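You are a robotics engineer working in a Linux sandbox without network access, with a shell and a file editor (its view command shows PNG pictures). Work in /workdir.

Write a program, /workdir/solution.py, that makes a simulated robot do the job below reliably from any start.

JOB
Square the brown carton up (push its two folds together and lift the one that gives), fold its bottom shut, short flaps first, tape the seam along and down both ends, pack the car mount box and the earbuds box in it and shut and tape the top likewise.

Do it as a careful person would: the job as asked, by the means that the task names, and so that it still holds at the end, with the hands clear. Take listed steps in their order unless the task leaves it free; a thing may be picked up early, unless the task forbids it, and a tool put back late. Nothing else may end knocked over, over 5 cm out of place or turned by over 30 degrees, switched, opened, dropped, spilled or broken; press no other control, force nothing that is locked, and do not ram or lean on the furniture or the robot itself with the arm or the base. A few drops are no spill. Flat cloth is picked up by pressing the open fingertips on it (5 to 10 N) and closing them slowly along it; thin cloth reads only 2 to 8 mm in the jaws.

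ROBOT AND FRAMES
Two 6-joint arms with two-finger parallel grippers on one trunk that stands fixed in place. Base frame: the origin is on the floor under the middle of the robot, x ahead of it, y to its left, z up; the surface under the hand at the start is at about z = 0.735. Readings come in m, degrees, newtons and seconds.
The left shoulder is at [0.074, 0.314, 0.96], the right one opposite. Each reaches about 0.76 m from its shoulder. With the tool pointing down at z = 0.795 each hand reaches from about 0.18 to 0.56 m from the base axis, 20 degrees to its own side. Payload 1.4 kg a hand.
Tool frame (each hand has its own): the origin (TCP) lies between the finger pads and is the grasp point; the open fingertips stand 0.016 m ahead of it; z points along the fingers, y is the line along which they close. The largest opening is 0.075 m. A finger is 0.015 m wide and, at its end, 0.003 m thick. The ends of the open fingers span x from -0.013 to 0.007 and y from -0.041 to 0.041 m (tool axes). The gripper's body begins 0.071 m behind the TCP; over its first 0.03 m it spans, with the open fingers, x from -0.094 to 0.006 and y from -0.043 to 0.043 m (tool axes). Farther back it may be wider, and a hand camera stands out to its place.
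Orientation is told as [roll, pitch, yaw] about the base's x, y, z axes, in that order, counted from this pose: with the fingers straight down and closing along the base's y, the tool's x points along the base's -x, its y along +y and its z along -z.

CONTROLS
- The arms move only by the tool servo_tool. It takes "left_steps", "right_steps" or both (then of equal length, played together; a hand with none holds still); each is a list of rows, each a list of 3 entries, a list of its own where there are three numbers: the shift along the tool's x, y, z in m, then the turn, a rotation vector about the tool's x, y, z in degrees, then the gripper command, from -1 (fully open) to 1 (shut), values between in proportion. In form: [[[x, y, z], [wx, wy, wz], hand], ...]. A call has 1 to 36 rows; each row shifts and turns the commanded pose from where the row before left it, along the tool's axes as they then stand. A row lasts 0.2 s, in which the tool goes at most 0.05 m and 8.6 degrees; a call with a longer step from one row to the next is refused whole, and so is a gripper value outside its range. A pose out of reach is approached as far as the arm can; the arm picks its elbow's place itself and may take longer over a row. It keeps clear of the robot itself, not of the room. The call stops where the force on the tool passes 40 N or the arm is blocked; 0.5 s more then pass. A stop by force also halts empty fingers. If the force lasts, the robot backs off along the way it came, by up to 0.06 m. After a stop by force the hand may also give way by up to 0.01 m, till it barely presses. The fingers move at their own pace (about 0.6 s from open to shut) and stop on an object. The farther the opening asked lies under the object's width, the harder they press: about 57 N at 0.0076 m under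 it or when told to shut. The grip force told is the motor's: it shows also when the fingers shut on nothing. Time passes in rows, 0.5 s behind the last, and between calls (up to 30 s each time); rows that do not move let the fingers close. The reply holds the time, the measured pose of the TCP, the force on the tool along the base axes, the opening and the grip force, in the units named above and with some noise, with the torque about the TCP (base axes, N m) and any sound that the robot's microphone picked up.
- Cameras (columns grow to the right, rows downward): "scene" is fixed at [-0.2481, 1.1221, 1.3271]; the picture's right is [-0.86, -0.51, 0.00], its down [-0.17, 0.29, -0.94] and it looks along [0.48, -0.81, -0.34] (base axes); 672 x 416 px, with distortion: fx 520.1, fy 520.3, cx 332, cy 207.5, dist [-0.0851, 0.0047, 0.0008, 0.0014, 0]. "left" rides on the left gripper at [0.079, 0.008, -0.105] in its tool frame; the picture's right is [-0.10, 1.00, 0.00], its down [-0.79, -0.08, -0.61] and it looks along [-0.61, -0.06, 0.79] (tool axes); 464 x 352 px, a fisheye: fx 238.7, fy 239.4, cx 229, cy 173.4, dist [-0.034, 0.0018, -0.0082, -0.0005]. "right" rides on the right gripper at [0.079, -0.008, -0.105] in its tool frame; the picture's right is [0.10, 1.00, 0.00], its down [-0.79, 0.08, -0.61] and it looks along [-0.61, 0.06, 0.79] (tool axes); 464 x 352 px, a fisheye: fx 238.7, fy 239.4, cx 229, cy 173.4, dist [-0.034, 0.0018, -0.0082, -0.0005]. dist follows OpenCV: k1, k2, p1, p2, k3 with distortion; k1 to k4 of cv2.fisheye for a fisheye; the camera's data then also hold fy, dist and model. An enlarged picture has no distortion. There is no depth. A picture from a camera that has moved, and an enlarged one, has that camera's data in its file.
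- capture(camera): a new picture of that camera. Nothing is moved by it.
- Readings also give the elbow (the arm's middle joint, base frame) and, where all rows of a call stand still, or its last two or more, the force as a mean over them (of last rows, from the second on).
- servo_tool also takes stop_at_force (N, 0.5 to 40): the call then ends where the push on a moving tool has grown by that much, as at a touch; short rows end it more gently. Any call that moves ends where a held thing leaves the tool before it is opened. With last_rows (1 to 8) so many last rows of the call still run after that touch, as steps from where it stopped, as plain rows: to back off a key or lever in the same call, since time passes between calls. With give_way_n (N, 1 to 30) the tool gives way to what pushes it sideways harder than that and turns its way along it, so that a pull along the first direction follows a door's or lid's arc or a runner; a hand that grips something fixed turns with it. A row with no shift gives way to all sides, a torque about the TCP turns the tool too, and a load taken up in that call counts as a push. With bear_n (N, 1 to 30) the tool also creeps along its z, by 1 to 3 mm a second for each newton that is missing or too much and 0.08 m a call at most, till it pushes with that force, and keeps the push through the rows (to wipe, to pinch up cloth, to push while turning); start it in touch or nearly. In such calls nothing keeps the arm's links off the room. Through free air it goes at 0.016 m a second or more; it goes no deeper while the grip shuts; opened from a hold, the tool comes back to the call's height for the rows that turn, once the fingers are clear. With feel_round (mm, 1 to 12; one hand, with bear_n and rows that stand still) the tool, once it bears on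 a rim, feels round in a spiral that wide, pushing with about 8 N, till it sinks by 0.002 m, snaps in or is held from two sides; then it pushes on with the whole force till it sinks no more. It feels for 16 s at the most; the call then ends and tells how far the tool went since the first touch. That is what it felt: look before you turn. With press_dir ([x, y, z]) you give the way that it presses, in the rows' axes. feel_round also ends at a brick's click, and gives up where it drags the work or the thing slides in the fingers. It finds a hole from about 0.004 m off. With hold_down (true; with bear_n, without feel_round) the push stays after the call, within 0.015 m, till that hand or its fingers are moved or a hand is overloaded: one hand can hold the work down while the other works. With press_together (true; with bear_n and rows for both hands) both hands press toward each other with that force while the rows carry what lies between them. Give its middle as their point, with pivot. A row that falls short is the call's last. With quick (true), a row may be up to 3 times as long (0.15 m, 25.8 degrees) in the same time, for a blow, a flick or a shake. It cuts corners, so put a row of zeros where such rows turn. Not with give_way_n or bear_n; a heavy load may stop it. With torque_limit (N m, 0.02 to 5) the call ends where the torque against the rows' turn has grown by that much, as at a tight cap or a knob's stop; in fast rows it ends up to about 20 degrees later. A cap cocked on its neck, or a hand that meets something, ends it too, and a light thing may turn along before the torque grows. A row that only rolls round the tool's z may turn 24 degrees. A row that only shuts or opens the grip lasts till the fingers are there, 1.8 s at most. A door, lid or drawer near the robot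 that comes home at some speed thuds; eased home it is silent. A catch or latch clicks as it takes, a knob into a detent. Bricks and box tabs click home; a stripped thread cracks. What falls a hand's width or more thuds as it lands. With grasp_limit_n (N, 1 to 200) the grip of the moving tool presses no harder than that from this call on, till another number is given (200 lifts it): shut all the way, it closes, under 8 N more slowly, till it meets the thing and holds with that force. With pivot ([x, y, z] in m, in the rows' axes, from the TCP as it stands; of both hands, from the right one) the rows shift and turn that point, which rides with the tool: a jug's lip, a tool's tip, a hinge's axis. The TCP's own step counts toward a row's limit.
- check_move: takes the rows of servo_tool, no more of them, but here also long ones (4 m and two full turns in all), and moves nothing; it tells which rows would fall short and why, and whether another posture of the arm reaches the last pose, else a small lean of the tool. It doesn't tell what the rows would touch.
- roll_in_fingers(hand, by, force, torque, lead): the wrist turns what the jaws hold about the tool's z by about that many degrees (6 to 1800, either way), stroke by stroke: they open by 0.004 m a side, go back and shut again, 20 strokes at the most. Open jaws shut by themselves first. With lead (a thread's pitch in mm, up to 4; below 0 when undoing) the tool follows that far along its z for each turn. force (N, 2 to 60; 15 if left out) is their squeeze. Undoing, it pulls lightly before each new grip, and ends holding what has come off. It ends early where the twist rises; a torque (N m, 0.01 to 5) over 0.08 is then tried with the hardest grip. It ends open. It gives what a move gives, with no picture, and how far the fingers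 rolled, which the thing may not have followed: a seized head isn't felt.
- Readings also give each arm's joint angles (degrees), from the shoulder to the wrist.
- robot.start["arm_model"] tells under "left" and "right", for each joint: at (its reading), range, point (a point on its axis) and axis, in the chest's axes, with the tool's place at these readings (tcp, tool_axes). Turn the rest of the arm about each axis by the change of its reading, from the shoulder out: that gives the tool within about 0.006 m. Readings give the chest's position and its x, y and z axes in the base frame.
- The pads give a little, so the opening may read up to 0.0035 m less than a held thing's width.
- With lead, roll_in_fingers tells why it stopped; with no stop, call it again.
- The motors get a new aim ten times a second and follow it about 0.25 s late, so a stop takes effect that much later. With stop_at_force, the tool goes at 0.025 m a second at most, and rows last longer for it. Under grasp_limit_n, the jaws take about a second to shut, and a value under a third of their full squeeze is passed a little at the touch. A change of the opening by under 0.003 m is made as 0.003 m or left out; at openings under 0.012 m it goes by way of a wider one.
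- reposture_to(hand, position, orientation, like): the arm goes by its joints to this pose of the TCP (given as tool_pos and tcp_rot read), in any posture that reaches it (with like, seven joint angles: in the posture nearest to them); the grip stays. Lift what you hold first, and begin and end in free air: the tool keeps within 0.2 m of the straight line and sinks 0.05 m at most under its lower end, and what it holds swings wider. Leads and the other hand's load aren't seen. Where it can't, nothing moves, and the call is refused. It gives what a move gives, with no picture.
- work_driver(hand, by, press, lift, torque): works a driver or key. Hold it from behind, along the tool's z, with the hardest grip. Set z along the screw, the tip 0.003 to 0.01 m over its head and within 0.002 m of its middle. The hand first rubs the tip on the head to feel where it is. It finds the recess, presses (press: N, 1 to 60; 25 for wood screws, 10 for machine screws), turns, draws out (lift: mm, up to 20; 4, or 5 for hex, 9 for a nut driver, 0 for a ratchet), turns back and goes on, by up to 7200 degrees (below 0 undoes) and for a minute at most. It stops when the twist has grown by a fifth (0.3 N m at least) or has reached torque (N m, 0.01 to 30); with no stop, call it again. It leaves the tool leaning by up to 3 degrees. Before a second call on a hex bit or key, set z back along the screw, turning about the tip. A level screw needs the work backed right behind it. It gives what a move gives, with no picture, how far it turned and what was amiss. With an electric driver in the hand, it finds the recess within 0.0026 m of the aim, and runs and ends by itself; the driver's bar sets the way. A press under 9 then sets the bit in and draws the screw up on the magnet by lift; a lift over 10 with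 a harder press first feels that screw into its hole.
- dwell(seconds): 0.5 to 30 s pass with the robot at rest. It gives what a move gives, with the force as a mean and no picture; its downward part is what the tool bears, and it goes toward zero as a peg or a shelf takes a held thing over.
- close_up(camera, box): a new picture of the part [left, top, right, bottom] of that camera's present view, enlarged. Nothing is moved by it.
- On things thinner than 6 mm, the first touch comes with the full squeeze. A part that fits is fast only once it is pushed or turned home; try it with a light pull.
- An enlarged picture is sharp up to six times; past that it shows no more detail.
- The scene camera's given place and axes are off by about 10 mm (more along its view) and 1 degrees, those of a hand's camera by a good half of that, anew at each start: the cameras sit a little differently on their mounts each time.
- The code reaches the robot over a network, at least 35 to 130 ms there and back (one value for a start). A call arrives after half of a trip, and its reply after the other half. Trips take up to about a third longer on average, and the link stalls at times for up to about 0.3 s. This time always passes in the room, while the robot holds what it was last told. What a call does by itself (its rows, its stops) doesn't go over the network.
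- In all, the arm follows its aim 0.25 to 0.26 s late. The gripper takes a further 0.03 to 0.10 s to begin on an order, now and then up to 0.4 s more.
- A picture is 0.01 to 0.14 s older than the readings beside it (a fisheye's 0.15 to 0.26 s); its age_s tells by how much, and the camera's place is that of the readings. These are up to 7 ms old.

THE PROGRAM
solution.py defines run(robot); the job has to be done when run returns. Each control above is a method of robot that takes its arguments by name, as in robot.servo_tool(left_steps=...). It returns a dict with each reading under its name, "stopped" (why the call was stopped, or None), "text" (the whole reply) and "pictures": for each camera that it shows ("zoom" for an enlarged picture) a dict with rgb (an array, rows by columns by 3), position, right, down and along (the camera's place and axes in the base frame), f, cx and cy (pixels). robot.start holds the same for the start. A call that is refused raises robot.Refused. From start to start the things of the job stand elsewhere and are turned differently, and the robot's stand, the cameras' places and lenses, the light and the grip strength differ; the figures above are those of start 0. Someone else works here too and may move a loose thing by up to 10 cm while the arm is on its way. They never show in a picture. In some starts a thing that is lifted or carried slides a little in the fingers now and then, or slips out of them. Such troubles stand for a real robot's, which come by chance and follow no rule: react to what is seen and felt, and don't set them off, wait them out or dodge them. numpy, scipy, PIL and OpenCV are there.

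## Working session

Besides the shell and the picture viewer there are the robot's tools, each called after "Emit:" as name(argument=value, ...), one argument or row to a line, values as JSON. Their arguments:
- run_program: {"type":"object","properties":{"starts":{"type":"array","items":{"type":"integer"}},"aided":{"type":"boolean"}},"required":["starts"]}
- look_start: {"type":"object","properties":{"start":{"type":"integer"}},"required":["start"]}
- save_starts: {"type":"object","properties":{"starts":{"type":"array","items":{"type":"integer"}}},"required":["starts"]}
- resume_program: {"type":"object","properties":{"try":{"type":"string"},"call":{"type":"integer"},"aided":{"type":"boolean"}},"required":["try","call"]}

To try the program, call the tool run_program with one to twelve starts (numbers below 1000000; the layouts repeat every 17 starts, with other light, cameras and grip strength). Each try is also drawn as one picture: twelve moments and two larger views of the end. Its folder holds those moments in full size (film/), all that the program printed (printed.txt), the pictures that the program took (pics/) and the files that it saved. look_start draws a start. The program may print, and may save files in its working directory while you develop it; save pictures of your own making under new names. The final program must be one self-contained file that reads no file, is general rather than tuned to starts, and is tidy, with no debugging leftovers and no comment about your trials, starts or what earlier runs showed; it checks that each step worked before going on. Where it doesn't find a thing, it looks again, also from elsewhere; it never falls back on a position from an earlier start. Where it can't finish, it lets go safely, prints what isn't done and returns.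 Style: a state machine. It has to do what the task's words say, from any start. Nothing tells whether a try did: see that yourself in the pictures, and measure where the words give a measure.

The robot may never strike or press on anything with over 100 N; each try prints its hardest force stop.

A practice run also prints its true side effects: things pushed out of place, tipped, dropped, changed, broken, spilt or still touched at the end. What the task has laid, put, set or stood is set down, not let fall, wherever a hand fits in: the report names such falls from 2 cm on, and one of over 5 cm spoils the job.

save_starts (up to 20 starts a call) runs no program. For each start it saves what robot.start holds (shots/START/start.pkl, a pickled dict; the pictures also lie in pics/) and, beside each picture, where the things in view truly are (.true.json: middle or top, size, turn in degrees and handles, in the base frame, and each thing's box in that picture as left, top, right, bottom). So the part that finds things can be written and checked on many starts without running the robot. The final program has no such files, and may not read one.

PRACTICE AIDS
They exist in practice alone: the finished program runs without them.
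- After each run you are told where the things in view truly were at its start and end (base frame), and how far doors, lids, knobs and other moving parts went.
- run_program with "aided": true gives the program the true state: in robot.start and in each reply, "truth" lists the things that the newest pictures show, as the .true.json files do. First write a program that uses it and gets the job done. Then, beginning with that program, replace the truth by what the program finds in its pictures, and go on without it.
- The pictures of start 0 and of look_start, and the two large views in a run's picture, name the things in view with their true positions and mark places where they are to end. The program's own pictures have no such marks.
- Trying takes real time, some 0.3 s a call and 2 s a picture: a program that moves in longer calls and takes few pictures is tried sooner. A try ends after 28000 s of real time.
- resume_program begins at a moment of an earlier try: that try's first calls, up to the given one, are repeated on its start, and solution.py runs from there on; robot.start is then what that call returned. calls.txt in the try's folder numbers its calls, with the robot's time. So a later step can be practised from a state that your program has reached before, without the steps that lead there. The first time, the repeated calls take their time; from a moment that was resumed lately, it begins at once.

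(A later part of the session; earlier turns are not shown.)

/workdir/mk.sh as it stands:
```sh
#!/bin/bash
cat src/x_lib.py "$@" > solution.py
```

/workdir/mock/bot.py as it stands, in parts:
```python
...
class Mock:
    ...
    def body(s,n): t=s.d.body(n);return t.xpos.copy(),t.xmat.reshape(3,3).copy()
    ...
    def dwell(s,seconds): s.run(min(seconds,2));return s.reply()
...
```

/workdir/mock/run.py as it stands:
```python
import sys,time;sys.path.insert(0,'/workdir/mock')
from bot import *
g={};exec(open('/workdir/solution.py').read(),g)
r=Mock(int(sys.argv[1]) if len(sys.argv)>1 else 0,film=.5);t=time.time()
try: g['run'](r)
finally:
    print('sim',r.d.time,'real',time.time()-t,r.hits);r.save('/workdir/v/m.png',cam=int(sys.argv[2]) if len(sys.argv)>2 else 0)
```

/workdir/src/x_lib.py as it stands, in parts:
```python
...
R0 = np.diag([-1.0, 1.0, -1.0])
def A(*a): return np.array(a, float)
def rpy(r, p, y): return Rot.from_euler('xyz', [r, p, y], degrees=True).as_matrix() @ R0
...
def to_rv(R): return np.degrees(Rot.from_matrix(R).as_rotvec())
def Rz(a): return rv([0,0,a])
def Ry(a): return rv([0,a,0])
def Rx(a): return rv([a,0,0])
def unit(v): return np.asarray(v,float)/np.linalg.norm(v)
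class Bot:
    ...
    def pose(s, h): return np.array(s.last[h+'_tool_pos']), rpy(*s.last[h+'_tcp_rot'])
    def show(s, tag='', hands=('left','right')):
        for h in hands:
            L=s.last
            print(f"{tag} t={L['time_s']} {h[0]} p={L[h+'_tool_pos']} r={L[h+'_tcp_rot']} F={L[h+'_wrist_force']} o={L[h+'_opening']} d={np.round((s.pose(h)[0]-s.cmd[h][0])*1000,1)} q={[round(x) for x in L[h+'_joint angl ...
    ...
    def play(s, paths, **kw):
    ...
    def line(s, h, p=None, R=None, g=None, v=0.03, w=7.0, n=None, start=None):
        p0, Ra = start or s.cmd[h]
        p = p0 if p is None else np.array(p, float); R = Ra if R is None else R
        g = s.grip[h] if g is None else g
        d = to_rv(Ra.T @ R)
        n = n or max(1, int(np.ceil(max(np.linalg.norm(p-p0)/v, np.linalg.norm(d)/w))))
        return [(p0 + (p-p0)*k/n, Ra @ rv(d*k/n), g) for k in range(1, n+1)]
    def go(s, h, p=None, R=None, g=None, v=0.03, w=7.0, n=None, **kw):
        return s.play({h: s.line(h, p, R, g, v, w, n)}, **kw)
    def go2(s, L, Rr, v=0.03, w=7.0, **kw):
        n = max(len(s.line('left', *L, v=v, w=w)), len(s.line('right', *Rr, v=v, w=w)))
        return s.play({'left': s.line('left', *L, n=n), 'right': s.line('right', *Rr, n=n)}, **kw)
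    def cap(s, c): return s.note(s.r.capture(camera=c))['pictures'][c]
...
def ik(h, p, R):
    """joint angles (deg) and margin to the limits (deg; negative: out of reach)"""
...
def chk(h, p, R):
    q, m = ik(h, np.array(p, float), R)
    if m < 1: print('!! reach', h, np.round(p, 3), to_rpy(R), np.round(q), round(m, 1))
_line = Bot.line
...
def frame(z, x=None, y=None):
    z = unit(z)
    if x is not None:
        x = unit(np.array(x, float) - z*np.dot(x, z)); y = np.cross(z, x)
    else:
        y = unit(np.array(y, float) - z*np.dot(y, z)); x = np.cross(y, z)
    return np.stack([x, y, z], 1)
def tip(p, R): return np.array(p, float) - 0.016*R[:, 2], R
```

```bash
cd /workdir && cat >> src/x_lib.py <<'E'
def fk(h, q):
    sg = 1.0 if h == 'right' else -1.0
    B = Rz(sg*q[0]); p = A(0.06, -0.3*sg, 0.96) + B @ A(0.02, 0, 0)
    M = B @ Ry(q[1]); p = p + M @ A(0, 0, 0.264)
    M = M @ Ry(q[2]-90); p = p + M @ A(0.245, 0, 0.06)
    M = M @ Ry(q[3]-90); p = p + M @ A(0, 0, -0.074)
    M = M @ Rx(-sg*(q[4]-90)) @ Rz(-sg*q[5]) @ R0
    return p + M @ A(0.044, 0, 0.1663), M
def jline(b, h, p, R, g=None, n=None, v=0.04, w=7.5):
    chk(h, p, R)
    q0, q1 = ik(h, *b.cmd[h])[0], ik(h, np.array(p), R)[0]; g = b.grip[h] if g is None else g
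    P = [fk(h, q0 + (q1-q0)*k/20) for k in range(21)]
    m = max(max(np.linalg.norm(a[0]-c[0])/v, np.linalg.norm(to_rv(a[1].T @ c[1]))/w) for a, c in zip(P, P[1:]))*20
    n = n or max(1, int(np.ceil(m)))
    return [(*fk(h, q0 + (q1-q0)*k/n), g) for k in range(1, n)] + [(np.array(p, float), R, g)]
def jgo(b, **t):
    n = max(len(jline(b, h, *a)) for h, a in t.items())
    return b.play({h: jline(b, h, *(list(a)+[None])[:3], n=n) for h, a in t.items()})
def via(b, v=0.03, w=7.0, **t):
    """t: hand -> list of (p,R,g) waypoints; equal counts"""
    out = {h: [] for h in t}; cur = {h: b.cmd[h] for h in t}
    for k in range(len(next(iter(t.values())))):
        n = max(len(_line(b, h, *t[h][k], v=v, w=w, start=cur[h])) for h in t)
        for h in t: out[h] += b.line(h, *t[h][k], n=n, start=cur[h]); cur[h] = t[h][k][:2]
    return b.play(out)
def box_pose(b):
    """centre, axes (x left->right, y toward top, z front->back), wall angle, from the newest truth"""
    if hasattr(b.r, 'body'):
        p, R = b.r.body('carton'); a = b.r.d.joint('right wall').qpos[0]
        return p + R @ A(0.075*np.cos(a), 0, 0.075*np.sin(a)), R, np.degrees(a)
    T = {t['name'].replace('brown carton ', ''): t for t in b.last['truth']}
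    a = next((T[k]['now'] if k != 'back wall' else 180-T[k]['now'] for k in ('right wall','left wall','back wall') if k in T), 90)
    d = 0.0765*A(np.cos(np.radians(a)), 0, np.sin(np.radians(a)))
    mid = {'front': -d, 'back': d, 'left': A(-.112,0,0), 'right': A(.112,0,0)}
    M, P = [mid['front']], [T['brown carton']['centre']]
    for w, c in mid.items():
        if w+' wall' in T: M.append(c); P.append(T[w+' wall']['centre'])
        for e, sg in (('top', 1), ('bottom', -1)):
            if f'{w} {e} flap' in T: M.append(c + A(0, sg*(.051 if w in ('front','back') else .047), 0)); P.append(T[f'{w} {e} flap']['pivot'])
    M, P = np.array(M), np.array(P)
    R = Rot.align_vectors(P-P.mean(0), M-M.mean(0))[0].as_matrix()
    return P.mean(0) - R @ M.mean(0), R, a
def st(b, tag='', cam='scene'):
    if cam: b.cap(cam)
    c, R, a = box_pose(b); T = {t['name'].replace('brown carton ', ''): t for t in b.last['truth']}
    ab = lambda n: ''.join(w[0] for w in n.split()[:2]) if not n.startswith('back') else 'k'+n.split()[1][0]
    print(tag, 't=%.0f' % b.last['time_s'], 'c', c.round(3), 'x', R[:,0].round(2), 'top', R[:,1].round(2), 'wall %.0f' % a, ' '.join(f"{ab(n)}={t['now']:.0f}" for n, t in sorted(T.items()) if 'flap' in n and abs(t['now']) > .9))
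    return c, R, a
def clamp_pose(c, th, sg, gap, ga=30):
    cc = Ry(th+212) @ A(0,0,1)*sg; R = frame(A(0,-sg,0), y=cc) @ Ry(-ga)
    return tip(c + A(0, sg*gap, 0), R)
E
cat > src/e4.py <<'E'
def square(b):
    RL=rpy(-35,0,0); RR=rpy(22,0,0)
    x=0.435; yl,yr=0.102,-0.272
    via(b,left=[(*tip(A(x,yl+.025,.83),RL),1),(*tip(A(x,yl+.025,.76),RL),1)],right=[(*tip(A(x,yr-.025,.83),RR),1),(*tip(A(x,yr-.025,.76),RR),1)])
    via(b,v=.01,left=[(*tip(A(x,yl+.025,.735),RL),1),(*tip(A(x,yl-.015,.735),RL),1),(*tip(A(x,yl-.025,.735),RL),1)],right=[(*tip(A(x,yr-.025,.735),RR),1),(*tip(A(x,yr+.02,.737),RR),1),(*tip(A(x,yr+.05,.78),RR),1)])
    for k in range(1,9):
        b.go2((*tip(A(x,yl-.025-.006*k,.735),RL),1),(*tip(A(x,yr+.05+.015*k,.78+.008*k),RR),1),v=.008)
        d=np.linalg.norm(b.pose('left')[0]-b.pose('right')[0]); b.show('k%d d=%.3f'%(k,d),['right'])
        if d<0.35: break
    c,R,a=st(b,'popped')
    B=c+R@A(.112-.0765*np.cos(np.radians(a)),0,-.0765*np.sin(np.radians(a)))
    for top in (90,100,115):
        def P(a): t=np.radians(a); return A(x,B[1]-.13*np.cos(t)-.002,.743+.13*np.sin(t))
        RR=rpy(30,-5,0)
        via(b,v=.015,left=[(*tip(A(x,B[1]+.222,.736),rpy(-35-max(0,top-95),0,0)),1)]*2,right=[(*tip(P(top-15),RR),1),(*tip(P(top),RR),1)]); st(b,'push')
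        b.go('right',*tip(P(top)+A(0,-.05,0),RR)); c,R,a=st(b,'rel')
        if a>87: break
def flip(b,th0,th1,z1,zc=.90):
    c,R,a=box_pose(b); S=(('left',1),('right',-1))
    g=lambda th:30+max(0,15-th)*1.0
    jgo(b,**{h:(*clamp_pose(c+A(0,0,.05),th0,sg,.18,g(th0)),-1) for h,sg in S})
    via(b,**{h:[(*clamp_pose(c,th0,sg,.14,g(th0)),-1)] for h,sg in S})
    via(b,v=.008,**{h:[(*clamp_pose(c,th0,sg,.088,g(th0)),-1)] for h,sg in S}); b.show('clamp'); st(b,'clamp')
    W={h:[] for h,_ in S}
    for k in np.linspace(0,1,7)[1:]:
        th=th0+(th1-th0)*k; cc=A(.43,0,0)*k+c*(1-k); cc[2]=.741+.127*abs(np.sin(np.radians(th)))+.079*abs(np.cos(np.radians(th)))+.015
        for h,sg in S: W[h].append((*clamp_pose(cc,th,sg,.088,g(th)),-1))
    via(b,v=.02,w=5,**W); st(b,'turned')
    cc[2]=z1-.012
    via(b,v=.008,**{h:[(*clamp_pose(cc,th,sg,.088,g(th)),-1),(*clamp_pose(cc,th,sg,.14,g(th)),-1)] for h,sg in S}); st(b,'set')
def run(robot):
    b = Bot(robot)
    square(b)
    via(b,left=[(*tip(A(.42,.19,.85),rpy(-35,0,0)),1)],right=[(*tip(A(.42,-.2,.88),rpy(30,0,0)),1)]); st(b)
    flip(b,0,90,.868)
    c,R,a=box_pose(b); S=(('left',1),('right',-1)); u=-R[:,0]; u[2]=0; u=unit(u); up=A(0,0,1)
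    def P(sg,a,r=.055):
        t=np.radians(a); ga=np.radians(55-max(0,a-30)*.3)
        Rr=frame(-sg*u*np.sin(ga)-up*np.cos(ga),x=sg*u)
        return (*tip(c+sg*u*(.112-r*np.sin(t)+.004*np.cos(t))+up*(.047+r*np.cos(t)+.004*np.sin(t)),Rr),1)
    jgo(b,**{h:(P(sg,-20)[0]+sg*u*.03,*P(sg,-20)[1:]) for h,sg in S})
    for top in (45,90,130):
        via(b,v=.015,**{h:[P(sg,a) for a in np.arange(-15,top+1,15)]+[P(sg,top)] for h,sg in S}); b.show(); st(b,'push%d'%top)
        via(b,**{h:[P(sg,a) for a in np.arange(top,-20,-30)]+[P(sg,-20)] for h,sg in S}); st(b,'rel')
    robot.dwell(seconds=4); st(b,'later')
E
./mk.sh src/e4.py; python3 mock/run.py 0 1 | cut -c1-330
```

```text
k1 d=0.381 t=9.4 r p=[0.4378, -0.2699, 0.7888] r=[11.6, -0.9, -0.6] F=[-0.6, -14.4, -2.0] o=0 d=[  2.8 -56.9 -14. ] q=[0, 43, 0, 91, 45, 78, 0] 
k2 d=0.380 t=10.7 r p=[0.4359, -0.2688, 0.7948] r=[8.6, -0.5, -1.0] F=[-3.6, -17.2, -2.0] o=0 d=[  0.9 -70.8 -16. ] q=[1, 42, 0, 91, 46, 81, 2] 
k3 d=0.380 t=12.0 r p=[0.4353, -0.2674, 0.8024] r=[5.8, -0.3, -1.1] F=[-3.7, -20.1, -1.3] o=0 d=[  0.3 -84.4 -16.4] q=[2, 41, 0, 90, 48, 84, 3] 
k4 d=0.379 t=13.2 r p=[0.4349, -0.2657, 0.8106] r=[3.1, -0.2, -1.3] F=[-3.8, -22.9, -0.5] o=0 d=[ -0.1 -97.7 -16.2] q=[3, 40, 0, 89, 50, 87, 5] 
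k5 d=0.362 t=14.5 r p=[0.4417, -0.2431, 0.8415] r=[4.7, -2.1, -1.6] F=[-1.0, -21.0, 9.7] o=0 d=[  6.7 -90.1   6.7] q=[6, 38, 0, 86, 54, 86, 7] 
k6 d=0.346 t=15.7 r p=[0.4686, -0.2176, 0.8704] r=[8.9, -8.7, -2.9] F=[-0.1, -20.0, 16.2] o=0 d=[ 33.6 -79.6  27.6] q=[8, 35, 0, 83, 52, 83, 10] 
popped t=16 c [ 0.448 -0.055  0.803] x [ 0.12 -0.99 -0.  ] top [0.99 0.12 0.  ] wall 54 kt=-10 ft=6 lb=-11 lt=-10 rb=-2 rt=-2
push t=18 c [ 0.432 -0.02   0.818] x [-0.01 -1.    0.  ] top [ 1.   -0.01 -0.  ] wall 95 kb=1 kt=-10 ft=6 lb=-11 lt=-6 rb=-2 rt=-2
rel t=20 c [ 0.432 -0.021  0.818] x [-0.01 -1.    0.  ] top [ 1.   -0.01 -0.  ] wall 94 kb=1 kt=-10 ft=6 lb=-11 lt=-6 rb=-2 rt=-2
 t=21 c [ 0.432 -0.021  0.818] x [-0.01 -1.   -0.  ] top [ 1.   -0.01 -0.  ] wall 94 kb=1 kt=-10 ft=6 lb=-11 lt=-6 rb=-2 rt=-3
clamp t=27.6 l p=[0.4337, 0.1028, 0.8255] r=[-65.8, 20.7, 54.5] F=[-6.4, 15.9, 11.1] o=0.0748 d=[11.  24.7  1.9] q=[11, 42, 0, 145, -70, 59, 98] 
clamp t=27.6 r p=[0.4499, -0.1509, 0.8303] r=[67.5, 17.7, -56.5] F=[1.2, -14.2, 7.6] o=0.0748 d=[ 27.2 -30.4   6.7] q=[3, 41, 0, 144, -69, 55, 93] 
clamp t=28 c [ 0.455 -0.024  0.818] x [ 0.03 -1.    0.  ] top [1.   0.03 0.  ] wall 89 kb=1 kt=-10 ft=6 lb=-11 lt=-6 rb=-2 rt=-3
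turned t=33 c [ 0.433 -0.005  0.873] x [ 0.   -1.    0.04] top [ 0.09 -0.04 -1.  ] wall 89 kt=-8 fb=1 ft=19 lb=-11 lt=-6 rb=-2 rt=-3
set t=36 c [ 0.434 -0.002  0.863] x [-0.04 -1.   -0.  ] top [ 0.04 -0.   -1.  ] wall 90 kb=-1 kt=-7 fb=2 ft=24 lb=-11 lt=-4 rb=-2 rt=-5
 t=44.5 l p=[0.4365, 0.0899, 0.9639] r=[-0.8, -51.0, -91.2] F=[1.2, 2.8, 1.0] o=0 d=[-0.6  3.3  2.1] q=[16, 23, 0, 87, 53, 41, -68] 
 t=44.5 r p=[0.4282, -0.0948, 0.9642] r=[0.3, -50.8, 87.3] F=[-8.0, -3.7, -1.9] o=0 d=[-2.5 -5.   2.4] q=[16, 18, 0, 94, 47, 43, -62] 
push45 t=45 c [ 0.431 -0.003  0.863] x [-0.05 -1.   -0.  ] top [ 0.04 -0.   -1.  ] wall 89 kb=-1 kt=-7 fb=2 ft=24 lb=36 lt=-4 rb=37 rt=-5
rel t=46 c [ 0.431 -0.003  0.863] x [-0.05 -1.   -0.  ] top [ 0.04 -0.   -1.  ] wall 89 kb=-1 kt=-7 fb=2 ft=25 lb=36 lt=-4 rb=37 rt=-5
 t=48.7 l p=[0.4345, 0.066, 0.933] r=[0.1, -38.3, -92.2] F=[-8.9, 4.6, -1.5] o=0 d=[-1.8  1.   6.3] q=[24, 27, 0, 84, 52, 55, -63] 
 t=48.7 r p=[0.431, -0.0699, 0.932] r=[-0.3, -38.1, 88.1] F=[-8.8, -4.8, -1.9] o=0 d=[-0.5 -1.7  5.3] q=[24, 24, 0, 89, 48, 56, -58] 
push90 t=49 c [ 0.433 -0.003  0.863] x [-0.04 -1.   -0.  ] top [ 0.04 -0.   -1.  ] wall 89 kt=-6 fb=2 ft=25 lb=83 lt=-4 rb=85 rt=-5
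rel t=51 c [ 0.433 -0.003  0.863] x [-0.04 -1.   -0.  ] top [ 0.05 -0.   -1.  ] wall 89 kt=-6 fb=2 ft=25 lb=63 lt=-4 rb=63 rt=-5
 t=53.9 l p=[0.4366, 0.0728, 0.8996] r=[0.4, -26.4, -92.2] F=[-9.4, 5.8, -0.9] o=0 d=[0.  0.4 7.5] q=[27, 32, 0, 82, 54, 66, -62] 
 t=53.9 r p=[0.4332, -0.0754, 0.8996] r=[-0.9, -26.6, 88.2] F=[-8.6, -5.5, -0.9] o=0 d=[2.  0.2 7.5] q=[27, 29, 0, 86, 50, 67, -58] 
push130 t=54 c [ 0.436 -0.003  0.863] x [-0.04 -1.   -0.  ] top [ 0.05 -0.   -1.  ] wall 88 kt=-4 fb=2 ft=25 lb=129 lt=-4 rb=127 rt=-5
rel t=57 c [ 0.436 -0.003  0.863] x [-0.04 -1.   -0.  ] top [ 0.05 -0.   -1.  ] wall 88 kt=-4 fb=2 ft=25 lb=63 lt=-4 rb=63 rt=-5
later t=59 c [ 0.436 -0.003  0.863] x [-0.04 -1.   -0.  ] top [ 0.05 -0.   -1.  ] wall 88 kt=-3 fb=2 ft=25 lb=63 lt=-4 rb=63 rt=-5
sim 58.750000000025835 real 3.0417392253875732 {('left_body', 'leftw top flap'): (16.3, 16.3, 0.4), ('back bottom flap', 'right_cam'): (27.8, 28.0, 0.9)}
```

View /workdir/v/m.png

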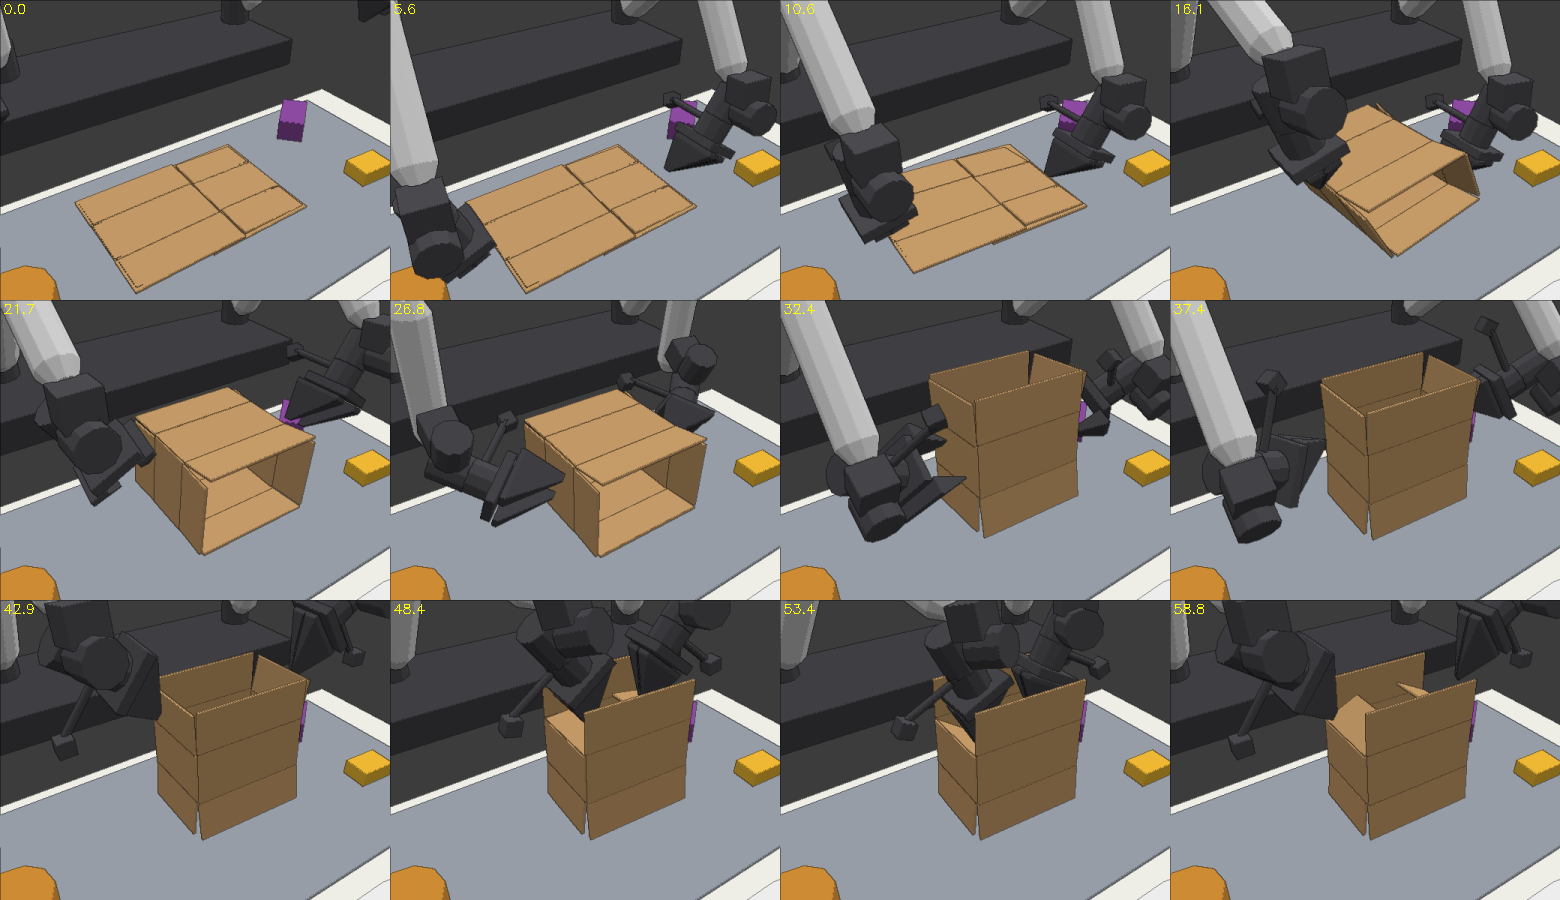

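```bash
cd /workdir; echo ------; cat src/x_lib.py; echo ------; cat src/e4.py
```

```text
------
import numpy as np, cv2, time
from scipy.spatial.transform import Rotation as Rot
np.set_printoptions(precision=4, suppress=True, linewidth=200)
R0 = np.diag([-1.0, 1.0, -1.0])
def A(*a): return np.array(a, float)
def rpy(r, p, y): return Rot.from_euler('xyz', [r, p, y], degrees=True).as_matrix() @ R0
def to_rpy(R): return Rot.from_matrix(R @ R0).as_euler('xyz', degrees=True)
def rv(v): return Rot.from_rotvec(np.radians(v)).as_matrix()
def to_rv(R): return np.degrees(Rot.from_matrix(R).as_rotvec())
def Rz(a): return rv([0,0,a])
def Ry(a): return rv([0,a,0])
def Rx(a): return rv([a,0,0])
def unit(v): return np.asarray(v,float)/np.linalg.norm(v)
class Bot:
    def __init__(s, robot):
        s.r = robot; s.last = robot.start; s.truth = {}
        s.grip = {h: (-1.0 if robot.start[h+'_opening']>0.07 else 1.0) for h in ('left','right')}
        s.cmd = {h: s.pose(h) for h in ('left','right')}
        s.note(robot.start)
    def note(s, rep):
        if 'left_tool_pos' in rep: s.last = rep
        for t in rep.get('truth', []) or []: s.truth[t['name'].replace('brown carton ','')] = t
        return rep
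    def pose(s, h): return np.array(s.last[h+'_tool_pos']), rpy(*s.last[h+'_tcp_rot'])
    def show(s, tag='', hands=('left','right')):
        for h in hands:
            L=s.last
            print(f"{tag} t={L['time_s']} {h[0]} p={L[h+'_tool_pos']} r={L[h+'_tcp_rot']} F={L[h+'_wrist_force']} o={L[h+'_opening']} d={np.round((s.pose(h)[0]-s.cmd[h][0])*1000,1)} q={[round(x) for x in L[h+'_joint angles']]}", L['stopped'] or '')
    def rows(s, h, path, n):
        p, R = s.cmd[h]; out = []
        for (p1, R1, g) in path:
            out.append([(R.T @ (p1 - p)).tolist(), to_rv(R.T @ R1).tolist(), float(g)])
            p, R = p1, R1
        return out
    def play(s, paths, **kw):
        n = max(len(v) for v in paths.values())
        paths = {h: list(v) + [v[-1]]*(n-len(v)) for h, v in paths.items()}
        for i in range(0, n, 36):
            args = {h+'_steps': s.rows(h, v[i:i+36], 0) for h, v in paths.items()}
            rep = s.note(s.r.servo_tool(**args, **kw))
            for h, v in paths.items():
                e = v[i:i+36][-1]; s.cmd[h] = e[:2]; s.grip[h] = e[2]
            if rep['stopped']:
                print('STOPPED', rep['stopped'])
                for h in paths: s.cmd[h] = s.pose(h)
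                break
        return rep
    def line(s, h, p=None, R=None, g=None, v=0.03, w=7.0, n=None, start=None):
        p0, Ra = start or s.cmd[h]
        p = p0 if p is None else np.array(p, float); R = Ra if R is None else R
        g = s.grip[h] if g is None else g
        d = to_rv(Ra.T @ R)
        n = n or max(1, int(np.ceil(max(np.linalg.norm(p-p0)/v, np.linalg.norm(d)/w))))
        return [(p0 + (p-p0)*k/n, Ra @ rv(d*k/n), g) for k in range(1, n+1)]
    def go(s, h, p=None, R=None, g=None, v=0.03, w=7.0, n=None, **kw):
        return s.play({h: s.line(h, p, R, g, v, w, n)}, **kw)
    def go2(s, L, Rr, v=0.03, w=7.0, **kw):
        n = max(len(s.line('left', *L, v=v, w=w)), len(s.line('right', *Rr, v=v, w=w)))
        return s.play({'left': s.line('left', *L, n=n), 'right': s.line('right', *Rr, n=n)}, **kw)
    def cap(s, c): return s.note(s.r.capture(camera=c))['pictures'][c]
    def zoom(s, c, box): return s.note(s.r.close_up(camera=c, box=[int(b) for b in box]))['pictures']['zoom']
def project(cam, P):
    P = np.atleast_2d(P) - cam['position']
    x, y, z = P @ cam['right'], P @ cam['down'], P @ cam['along']
    d = cam.get('dist'); fy = cam.get('fy', cam['f'])
    if d is None: a, b = x/z, y/z
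    elif cam['model'] == 'fisheye':
        r = np.hypot(x, y) + 1e-12; t = np.arctan2(r, z); t2 = t*t
        k = t*(1+t2*(d[0]+t2*(d[1]+t2*(d[2]+t2*d[3]))))/r; a, b = x*k, y*k
    else:
        x, y = x/z, y/z; r2 = x*x+y*y; k = 1+r2*(d[0]+r2*(d[1]+r2*d[4]))
        a = x*k+2*d[2]*x*y+d[3]*(r2+2*x*x); b = y*k+d[2]*(r2+2*y*y)+2*d[3]*x*y
    return np.stack([cam['cx']+cam['f']*a, cam['cy']+fy*b], -1)
QLO = A(-148,-88,2,-88,2,-118); QHI = A(173,118,175,88,178,118)
def ik(h, p, R):
    """joint angles (deg) and margin to the limits (deg; negative: out of reach)"""
    sg = 1.0 if h == 'right' else -1.0
    W = p + R @ A(-0.044, 0, -0.1663) - A(0.06, -0.3*sg, 0.96)
    az = np.arctan2(W[1], W[0]); Rl = Rz(-np.degrees(az)) @ R
    z = Rl[:, 2]
    pit = np.arctan2(-z[0], -z[2]); rol = np.arcsin(np.clip(z[1], -1, 1))
    M = (Ry(np.degrees(pit)) @ Rx(np.degrees(rol))).T @ Rl @ R0
    yw = np.degrees(np.arctan2(M[1, 0], M[0, 0]))
    r = np.hypot(W[0], W[1]) - 0.02 + 0.074*np.sin(pit); hz = W[2] + 0.074*np.cos(pit)
    l1, l2, off = 0.264, np.hypot(0.245, 0.06), np.degrees(np.arctan2(0.06, 0.245))
    c = (r*r + hz*hz - l1*l1 - l2*l2) / (2*l1*l2)
    e = np.arccos(np.clip(c, -1, 1))
    q2 = np.degrees(np.arctan2(r, hz) - np.arctan2(l2*np.sin(e), l1 + l2*np.cos(e)))
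    q3 = np.degrees(e) + off
    q = A(sg*np.degrees(az), q2, q3, np.degrees(pit) + 180 - q2 - q3, 90 - sg*np.degrees(rol), -sg*yw)
    m = min((q - QLO).min(), (QHI - q).min(), np.degrees(e) - 12 if c < 1 else -12 - 100*(c - 1))
    return q, m
def st(b, tag='', cam='scene'):
    if cam: b.cap(cam)
    T = b.truth; c = T.get('brown carton')
    ab = lambda n: ''.join(w[0] for w in n.split()[:2]) if not n.startswith('back') else 'k'+n.split()[1][0]
    print(tag, 'carton', c['centre'], c['yaw'], c['tilt'], ' '.join(f"{ab(n)}={t['now']:.0f}" for n, t in sorted(T.items()) if 'now' in t))
def chk(h, p, R):
    q, m = ik(h, np.array(p, float), R)
    if m < 1: print('!! reach', h, np.round(p, 3), to_rpy(R), np.round(q), round(m, 1))
_line = Bot.line
def line2(s, h, *a, **k):
    L = _line(s, h, *a, **k); chk(h, *L[-1][:2]); return L
Bot.line = line2
def frame(z, x=None, y=None):
    z = unit(z)
    if x is not None:
        x = unit(np.array(x, float) - z*np.dot(x, z)); y = np.cross(z, x)
    else:
        y = unit(np.array(y, float) - z*np.dot(y, z)); x = np.cross(y, z)
    return np.stack([x, y, z], 1)
def tip(p, R): return np.array(p, float) - 0.016*R[:, 2], R
def fk(h, q):
    sg = 1.0 if h == 'right' else -1.0
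    B = Rz(sg*q[0]); p = A(0.06, -0.3*sg, 0.96) + B @ A(0.02, 0, 0)
    M = B @ Ry(q[1]); p = p + M @ A(0, 0, 0.264)
    M = M @ Ry(q[2]-90); p = p + M @ A(0.245, 0, 0.06)
    M = M @ Ry(q[3]-90); p = p + M @ A(0, 0, -0.074)
    M = M @ Rx(-sg*(q[4]-90)) @ Rz(-sg*q[5]) @ R0
    return p + M @ A(0.044, 0, 0.1663), M
def jline(b, h, p, R, g=None, n=None, v=0.04, w=7.5):
    chk(h, p, R)
    q0, q1 = ik(h, *b.cmd[h])[0], ik(h, np.array(p), R)[0]; g = b.grip[h] if g is None else g
    P = [fk(h, q0 + (q1-q0)*k/20) for k in range(21)]
    m = max(max(np.linalg.norm(a[0]-c[0])/v, np.linalg.norm(to_rv(a[1].T @ c[1]))/w) for a, c in zip(P, P[1:]))*20
    n = n or max(1, int(np.ceil(m)))
    return [(*fk(h, q0 + (q1-q0)*k/n), g) for k in range(1, n)] + [(np.array(p, float), R, g)]
def jgo(b, **t):
    n = max(len(jline(b, h, *a)) for h, a in t.items())
    return b.play({h: jline(b, h, *(list(a)+[None])[:3], n=n) for h, a in t.items()})
def via(b, v=0.03, w=7.0, **t):
    """t: hand -> list of (p,R,g) waypoints; equal counts"""
    out = {h: [] for h in t}; cur = {h: b.cmd[h] for h in t}
    for k in range(len(next(iter(t.values())))):
        n = max(len(_line(b, h, *t[h][k], v=v, w=w, start=cur[h])) for h in t)
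        for h in t: out[h] += b.line(h, *t[h][k], n=n, start=cur[h]); cur[h] = t[h][k][:2]
    return b.play(out)
def box_pose(b):
    """centre, axes (x left->right, y toward top, z front->back), wall angle, from the newest truth"""
    if hasattr(b.r, 'body'):
        p, R = b.r.body('carton'); a = b.r.d.joint('right wall').qpos[0]
        return p + R @ A(0.075*np.cos(a), 0, 0.075*np.sin(a)), R, np.degrees(a)
    T = {t['name'].replace('brown carton ', ''): t for t in b.last['truth']}
    a = next((T[k]['now'] if k != 'back wall' else 180-T[k]['now'] for k in ('right wall','left wall','back wall') if k in T), 90)
    d = 0.0765*A(np.cos(np.radians(a)), 0, np.sin(np.radians(a)))
    mid = {'front': -d, 'back': d, 'left': A(-.112,0,0), 'right': A(.112,0,0)}
    M, P = [mid['front']], [T['brown carton']['centre']]
    for w, c in mid.items():
        if w+' wall' in T: M.append(c); P.append(T[w+' wall']['centre'])
        for e, sg in (('top', 1), ('bottom', -1)):
            if f'{w} {e} flap' in T: M.append(c + A(0, sg*(.051 if w in ('front','back') else .047), 0)); P.append(T[f'{w} {e} flap']['pivot'])
    M, P = np.array(M), np.array(P)
    R = Rot.align_vectors(P-P.mean(0), M-M.mean(0))[0].as_matrix()
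    return P.mean(0) - R @ M.mean(0), R, a
def st(b, tag='', cam='scene'):
    if cam: b.cap(cam)
    c, R, a = box_pose(b); T = {t['name'].replace('brown carton ', ''): t for t in b.last['truth']}
    ab = lambda n: ''.join(w[0] for w in n.split()[:2]) if not n.startswith('back') else 'k'+n.split()[1][0]
    print(tag, 't=%.0f' % b.last['time_s'], 'c', c.round(3), 'x', R[:,0].round(2), 'top', R[:,1].round(2), 'wall %.0f' % a, ' '.join(f"{ab(n)}={t['now']:.0f}" for n, t in sorted(T.items()) if 'flap' in n and abs(t['now']) > .9))
    return c, R, a
def clamp_pose(c, th, sg, gap, ga=30):
    cc = Ry(th+212) @ A(0,0,1)*sg; R = frame(A(0,-sg,0), y=cc) @ Ry(-ga)
    return tip(c + A(0, sg*gap, 0), R)
------
def square(b):
    RL=rpy(-35,0,0); RR=rpy(22,0,0)
    x=0.435; yl,yr=0.102,-0.272
    via(b,left=[(*tip(A(x,yl+.025,.83),RL),1),(*tip(A(x,yl+.025,.76),RL),1)],right=[(*tip(A(x,yr-.025,.83),RR),1),(*tip(A(x,yr-.025,.76),RR),1)])
    via(b,v=.01,left=[(*tip(A(x,yl+.025,.735),RL),1),(*tip(A(x,yl-.015,.735),RL),1),(*tip(A(x,yl-.025,.735),RL),1)],right=[(*tip(A(x,yr-.025,.735),RR),1),(*tip(A(x,yr+.02,.737),RR),1),(*tip(A(x,yr+.05,.78),RR),1)])
    for k in range(1,9):
        b.go2((*tip(A(x,yl-.025-.006*k,.735),RL),1),(*tip(A(x,yr+.05+.015*k,.78+.008*k),RR),1),v=.008)
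        d=np.linalg.norm(b.pose('left')[0]-b.pose('right')[0]); b.show('k%d d=%.3f'%(k,d),['right'])
        if d<0.35: break
    c,R,a=st(b,'popped')
    B=c+R@A(.112-.0765*np.cos(np.radians(a)),0,-.0765*np.sin(np.radians(a)))
    for top in (90,100,115):
        def P(a): t=np.radians(a); return A(x,B[1]-.13*np.cos(t)-.002,.743+.13*np.sin(t))
        RR=rpy(30,-5,0)
        via(b,v=.015,left=[(*tip(A(x,B[1]+.222,.736),rpy(-35-max(0,top-95),0,0)),1)]*2,right=[(*tip(P(top-15),RR),1),(*tip(P(top),RR),1)]); st(b,'push')
        b.go('right',*tip(P(top)+A(0,-.05,0),RR)); c,R,a=st(b,'rel')
        if a>87: break
def flip(b,th0,th1,z1,zc=.90):
    c,R,a=box_pose(b); S=(('left',1),('right',-1))
    g=lambda th:30+max(0,15-th)*1.0
    jgo(b,**{h:(*clamp_pose(c+A(0,0,.05),th0,sg,.18,g(th0)),-1) for h,sg in S})
    via(b,**{h:[(*clamp_pose(c,th0,sg,.14,g(th0)),-1)] for h,sg in S})
    via(b,v=.008,**{h:[(*clamp_pose(c,th0,sg,.088,g(th0)),-1)] for h,sg in S}); b.show('clamp'); st(b,'clamp')
    W={h:[] for h,_ in S}
    for k in np.linspace(0,1,7)[1:]:
        th=th0+(th1-th0)*k; cc=A(.43,0,0)*k+c*(1-k); cc[2]=.741+.127*abs(np.sin(np.radians(th)))+.079*abs(np.cos(np.radians(th)))+.015
        for h,sg in S: W[h].append((*clamp_pose(cc,th,sg,.088,g(th)),-1))
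    via(b,v=.02,w=5,**W); st(b,'turned')
    cc[2]=z1-.012
    via(b,v=.008,**{h:[(*clamp_pose(cc,th,sg,.088,g(th)),-1),(*clamp_pose(cc,th,sg,.14,g(th)),-1)] for h,sg in S}); st(b,'set')
def run(robot):
    b = Bot(robot)
    square(b)
    via(b,left=[(*tip(A(.42,.19,.85),rpy(-35,0,0)),1)],right=[(*tip(A(.42,-.2,.88),rpy(30,0,0)),1)]); st(b)
    flip(b,0,90,.868)
    c,R,a=box_pose(b); S=(('left',1),('right',-1)); u=-R[:,0]; u[2]=0; u=unit(u); up=A(0,0,1)
    def P(sg,a,r=.055):
        t=np.radians(a); ga=np.radians(55-max(0,a-30)*.3)
        Rr=frame(-sg*u*np.sin(ga)-up*np.cos(ga),x=sg*u)
        return (*tip(c+sg*u*(.112-r*np.sin(t)+.004*np.cos(t))+up*(.047+r*np.cos(t)+.004*np.sin(t)),Rr),1)
    jgo(b,**{h:(P(sg,-20)[0]+sg*u*.03,*P(sg,-20)[1:]) for h,sg in S})
    for top in (45,90,130):
        via(b,v=.015,**{h:[P(sg,a) for a in np.arange(-15,top+1,15)]+[P(sg,top)] for h,sg in S}); b.show(); st(b,'push%d'%top)
        via(b,**{h:[P(sg,a) for a in np.arange(top,-20,-30)]+[P(sg,-20)] for h,sg in S}); st(b,'rel')
    robot.dwell(seconds=4); st(b,'later')
```

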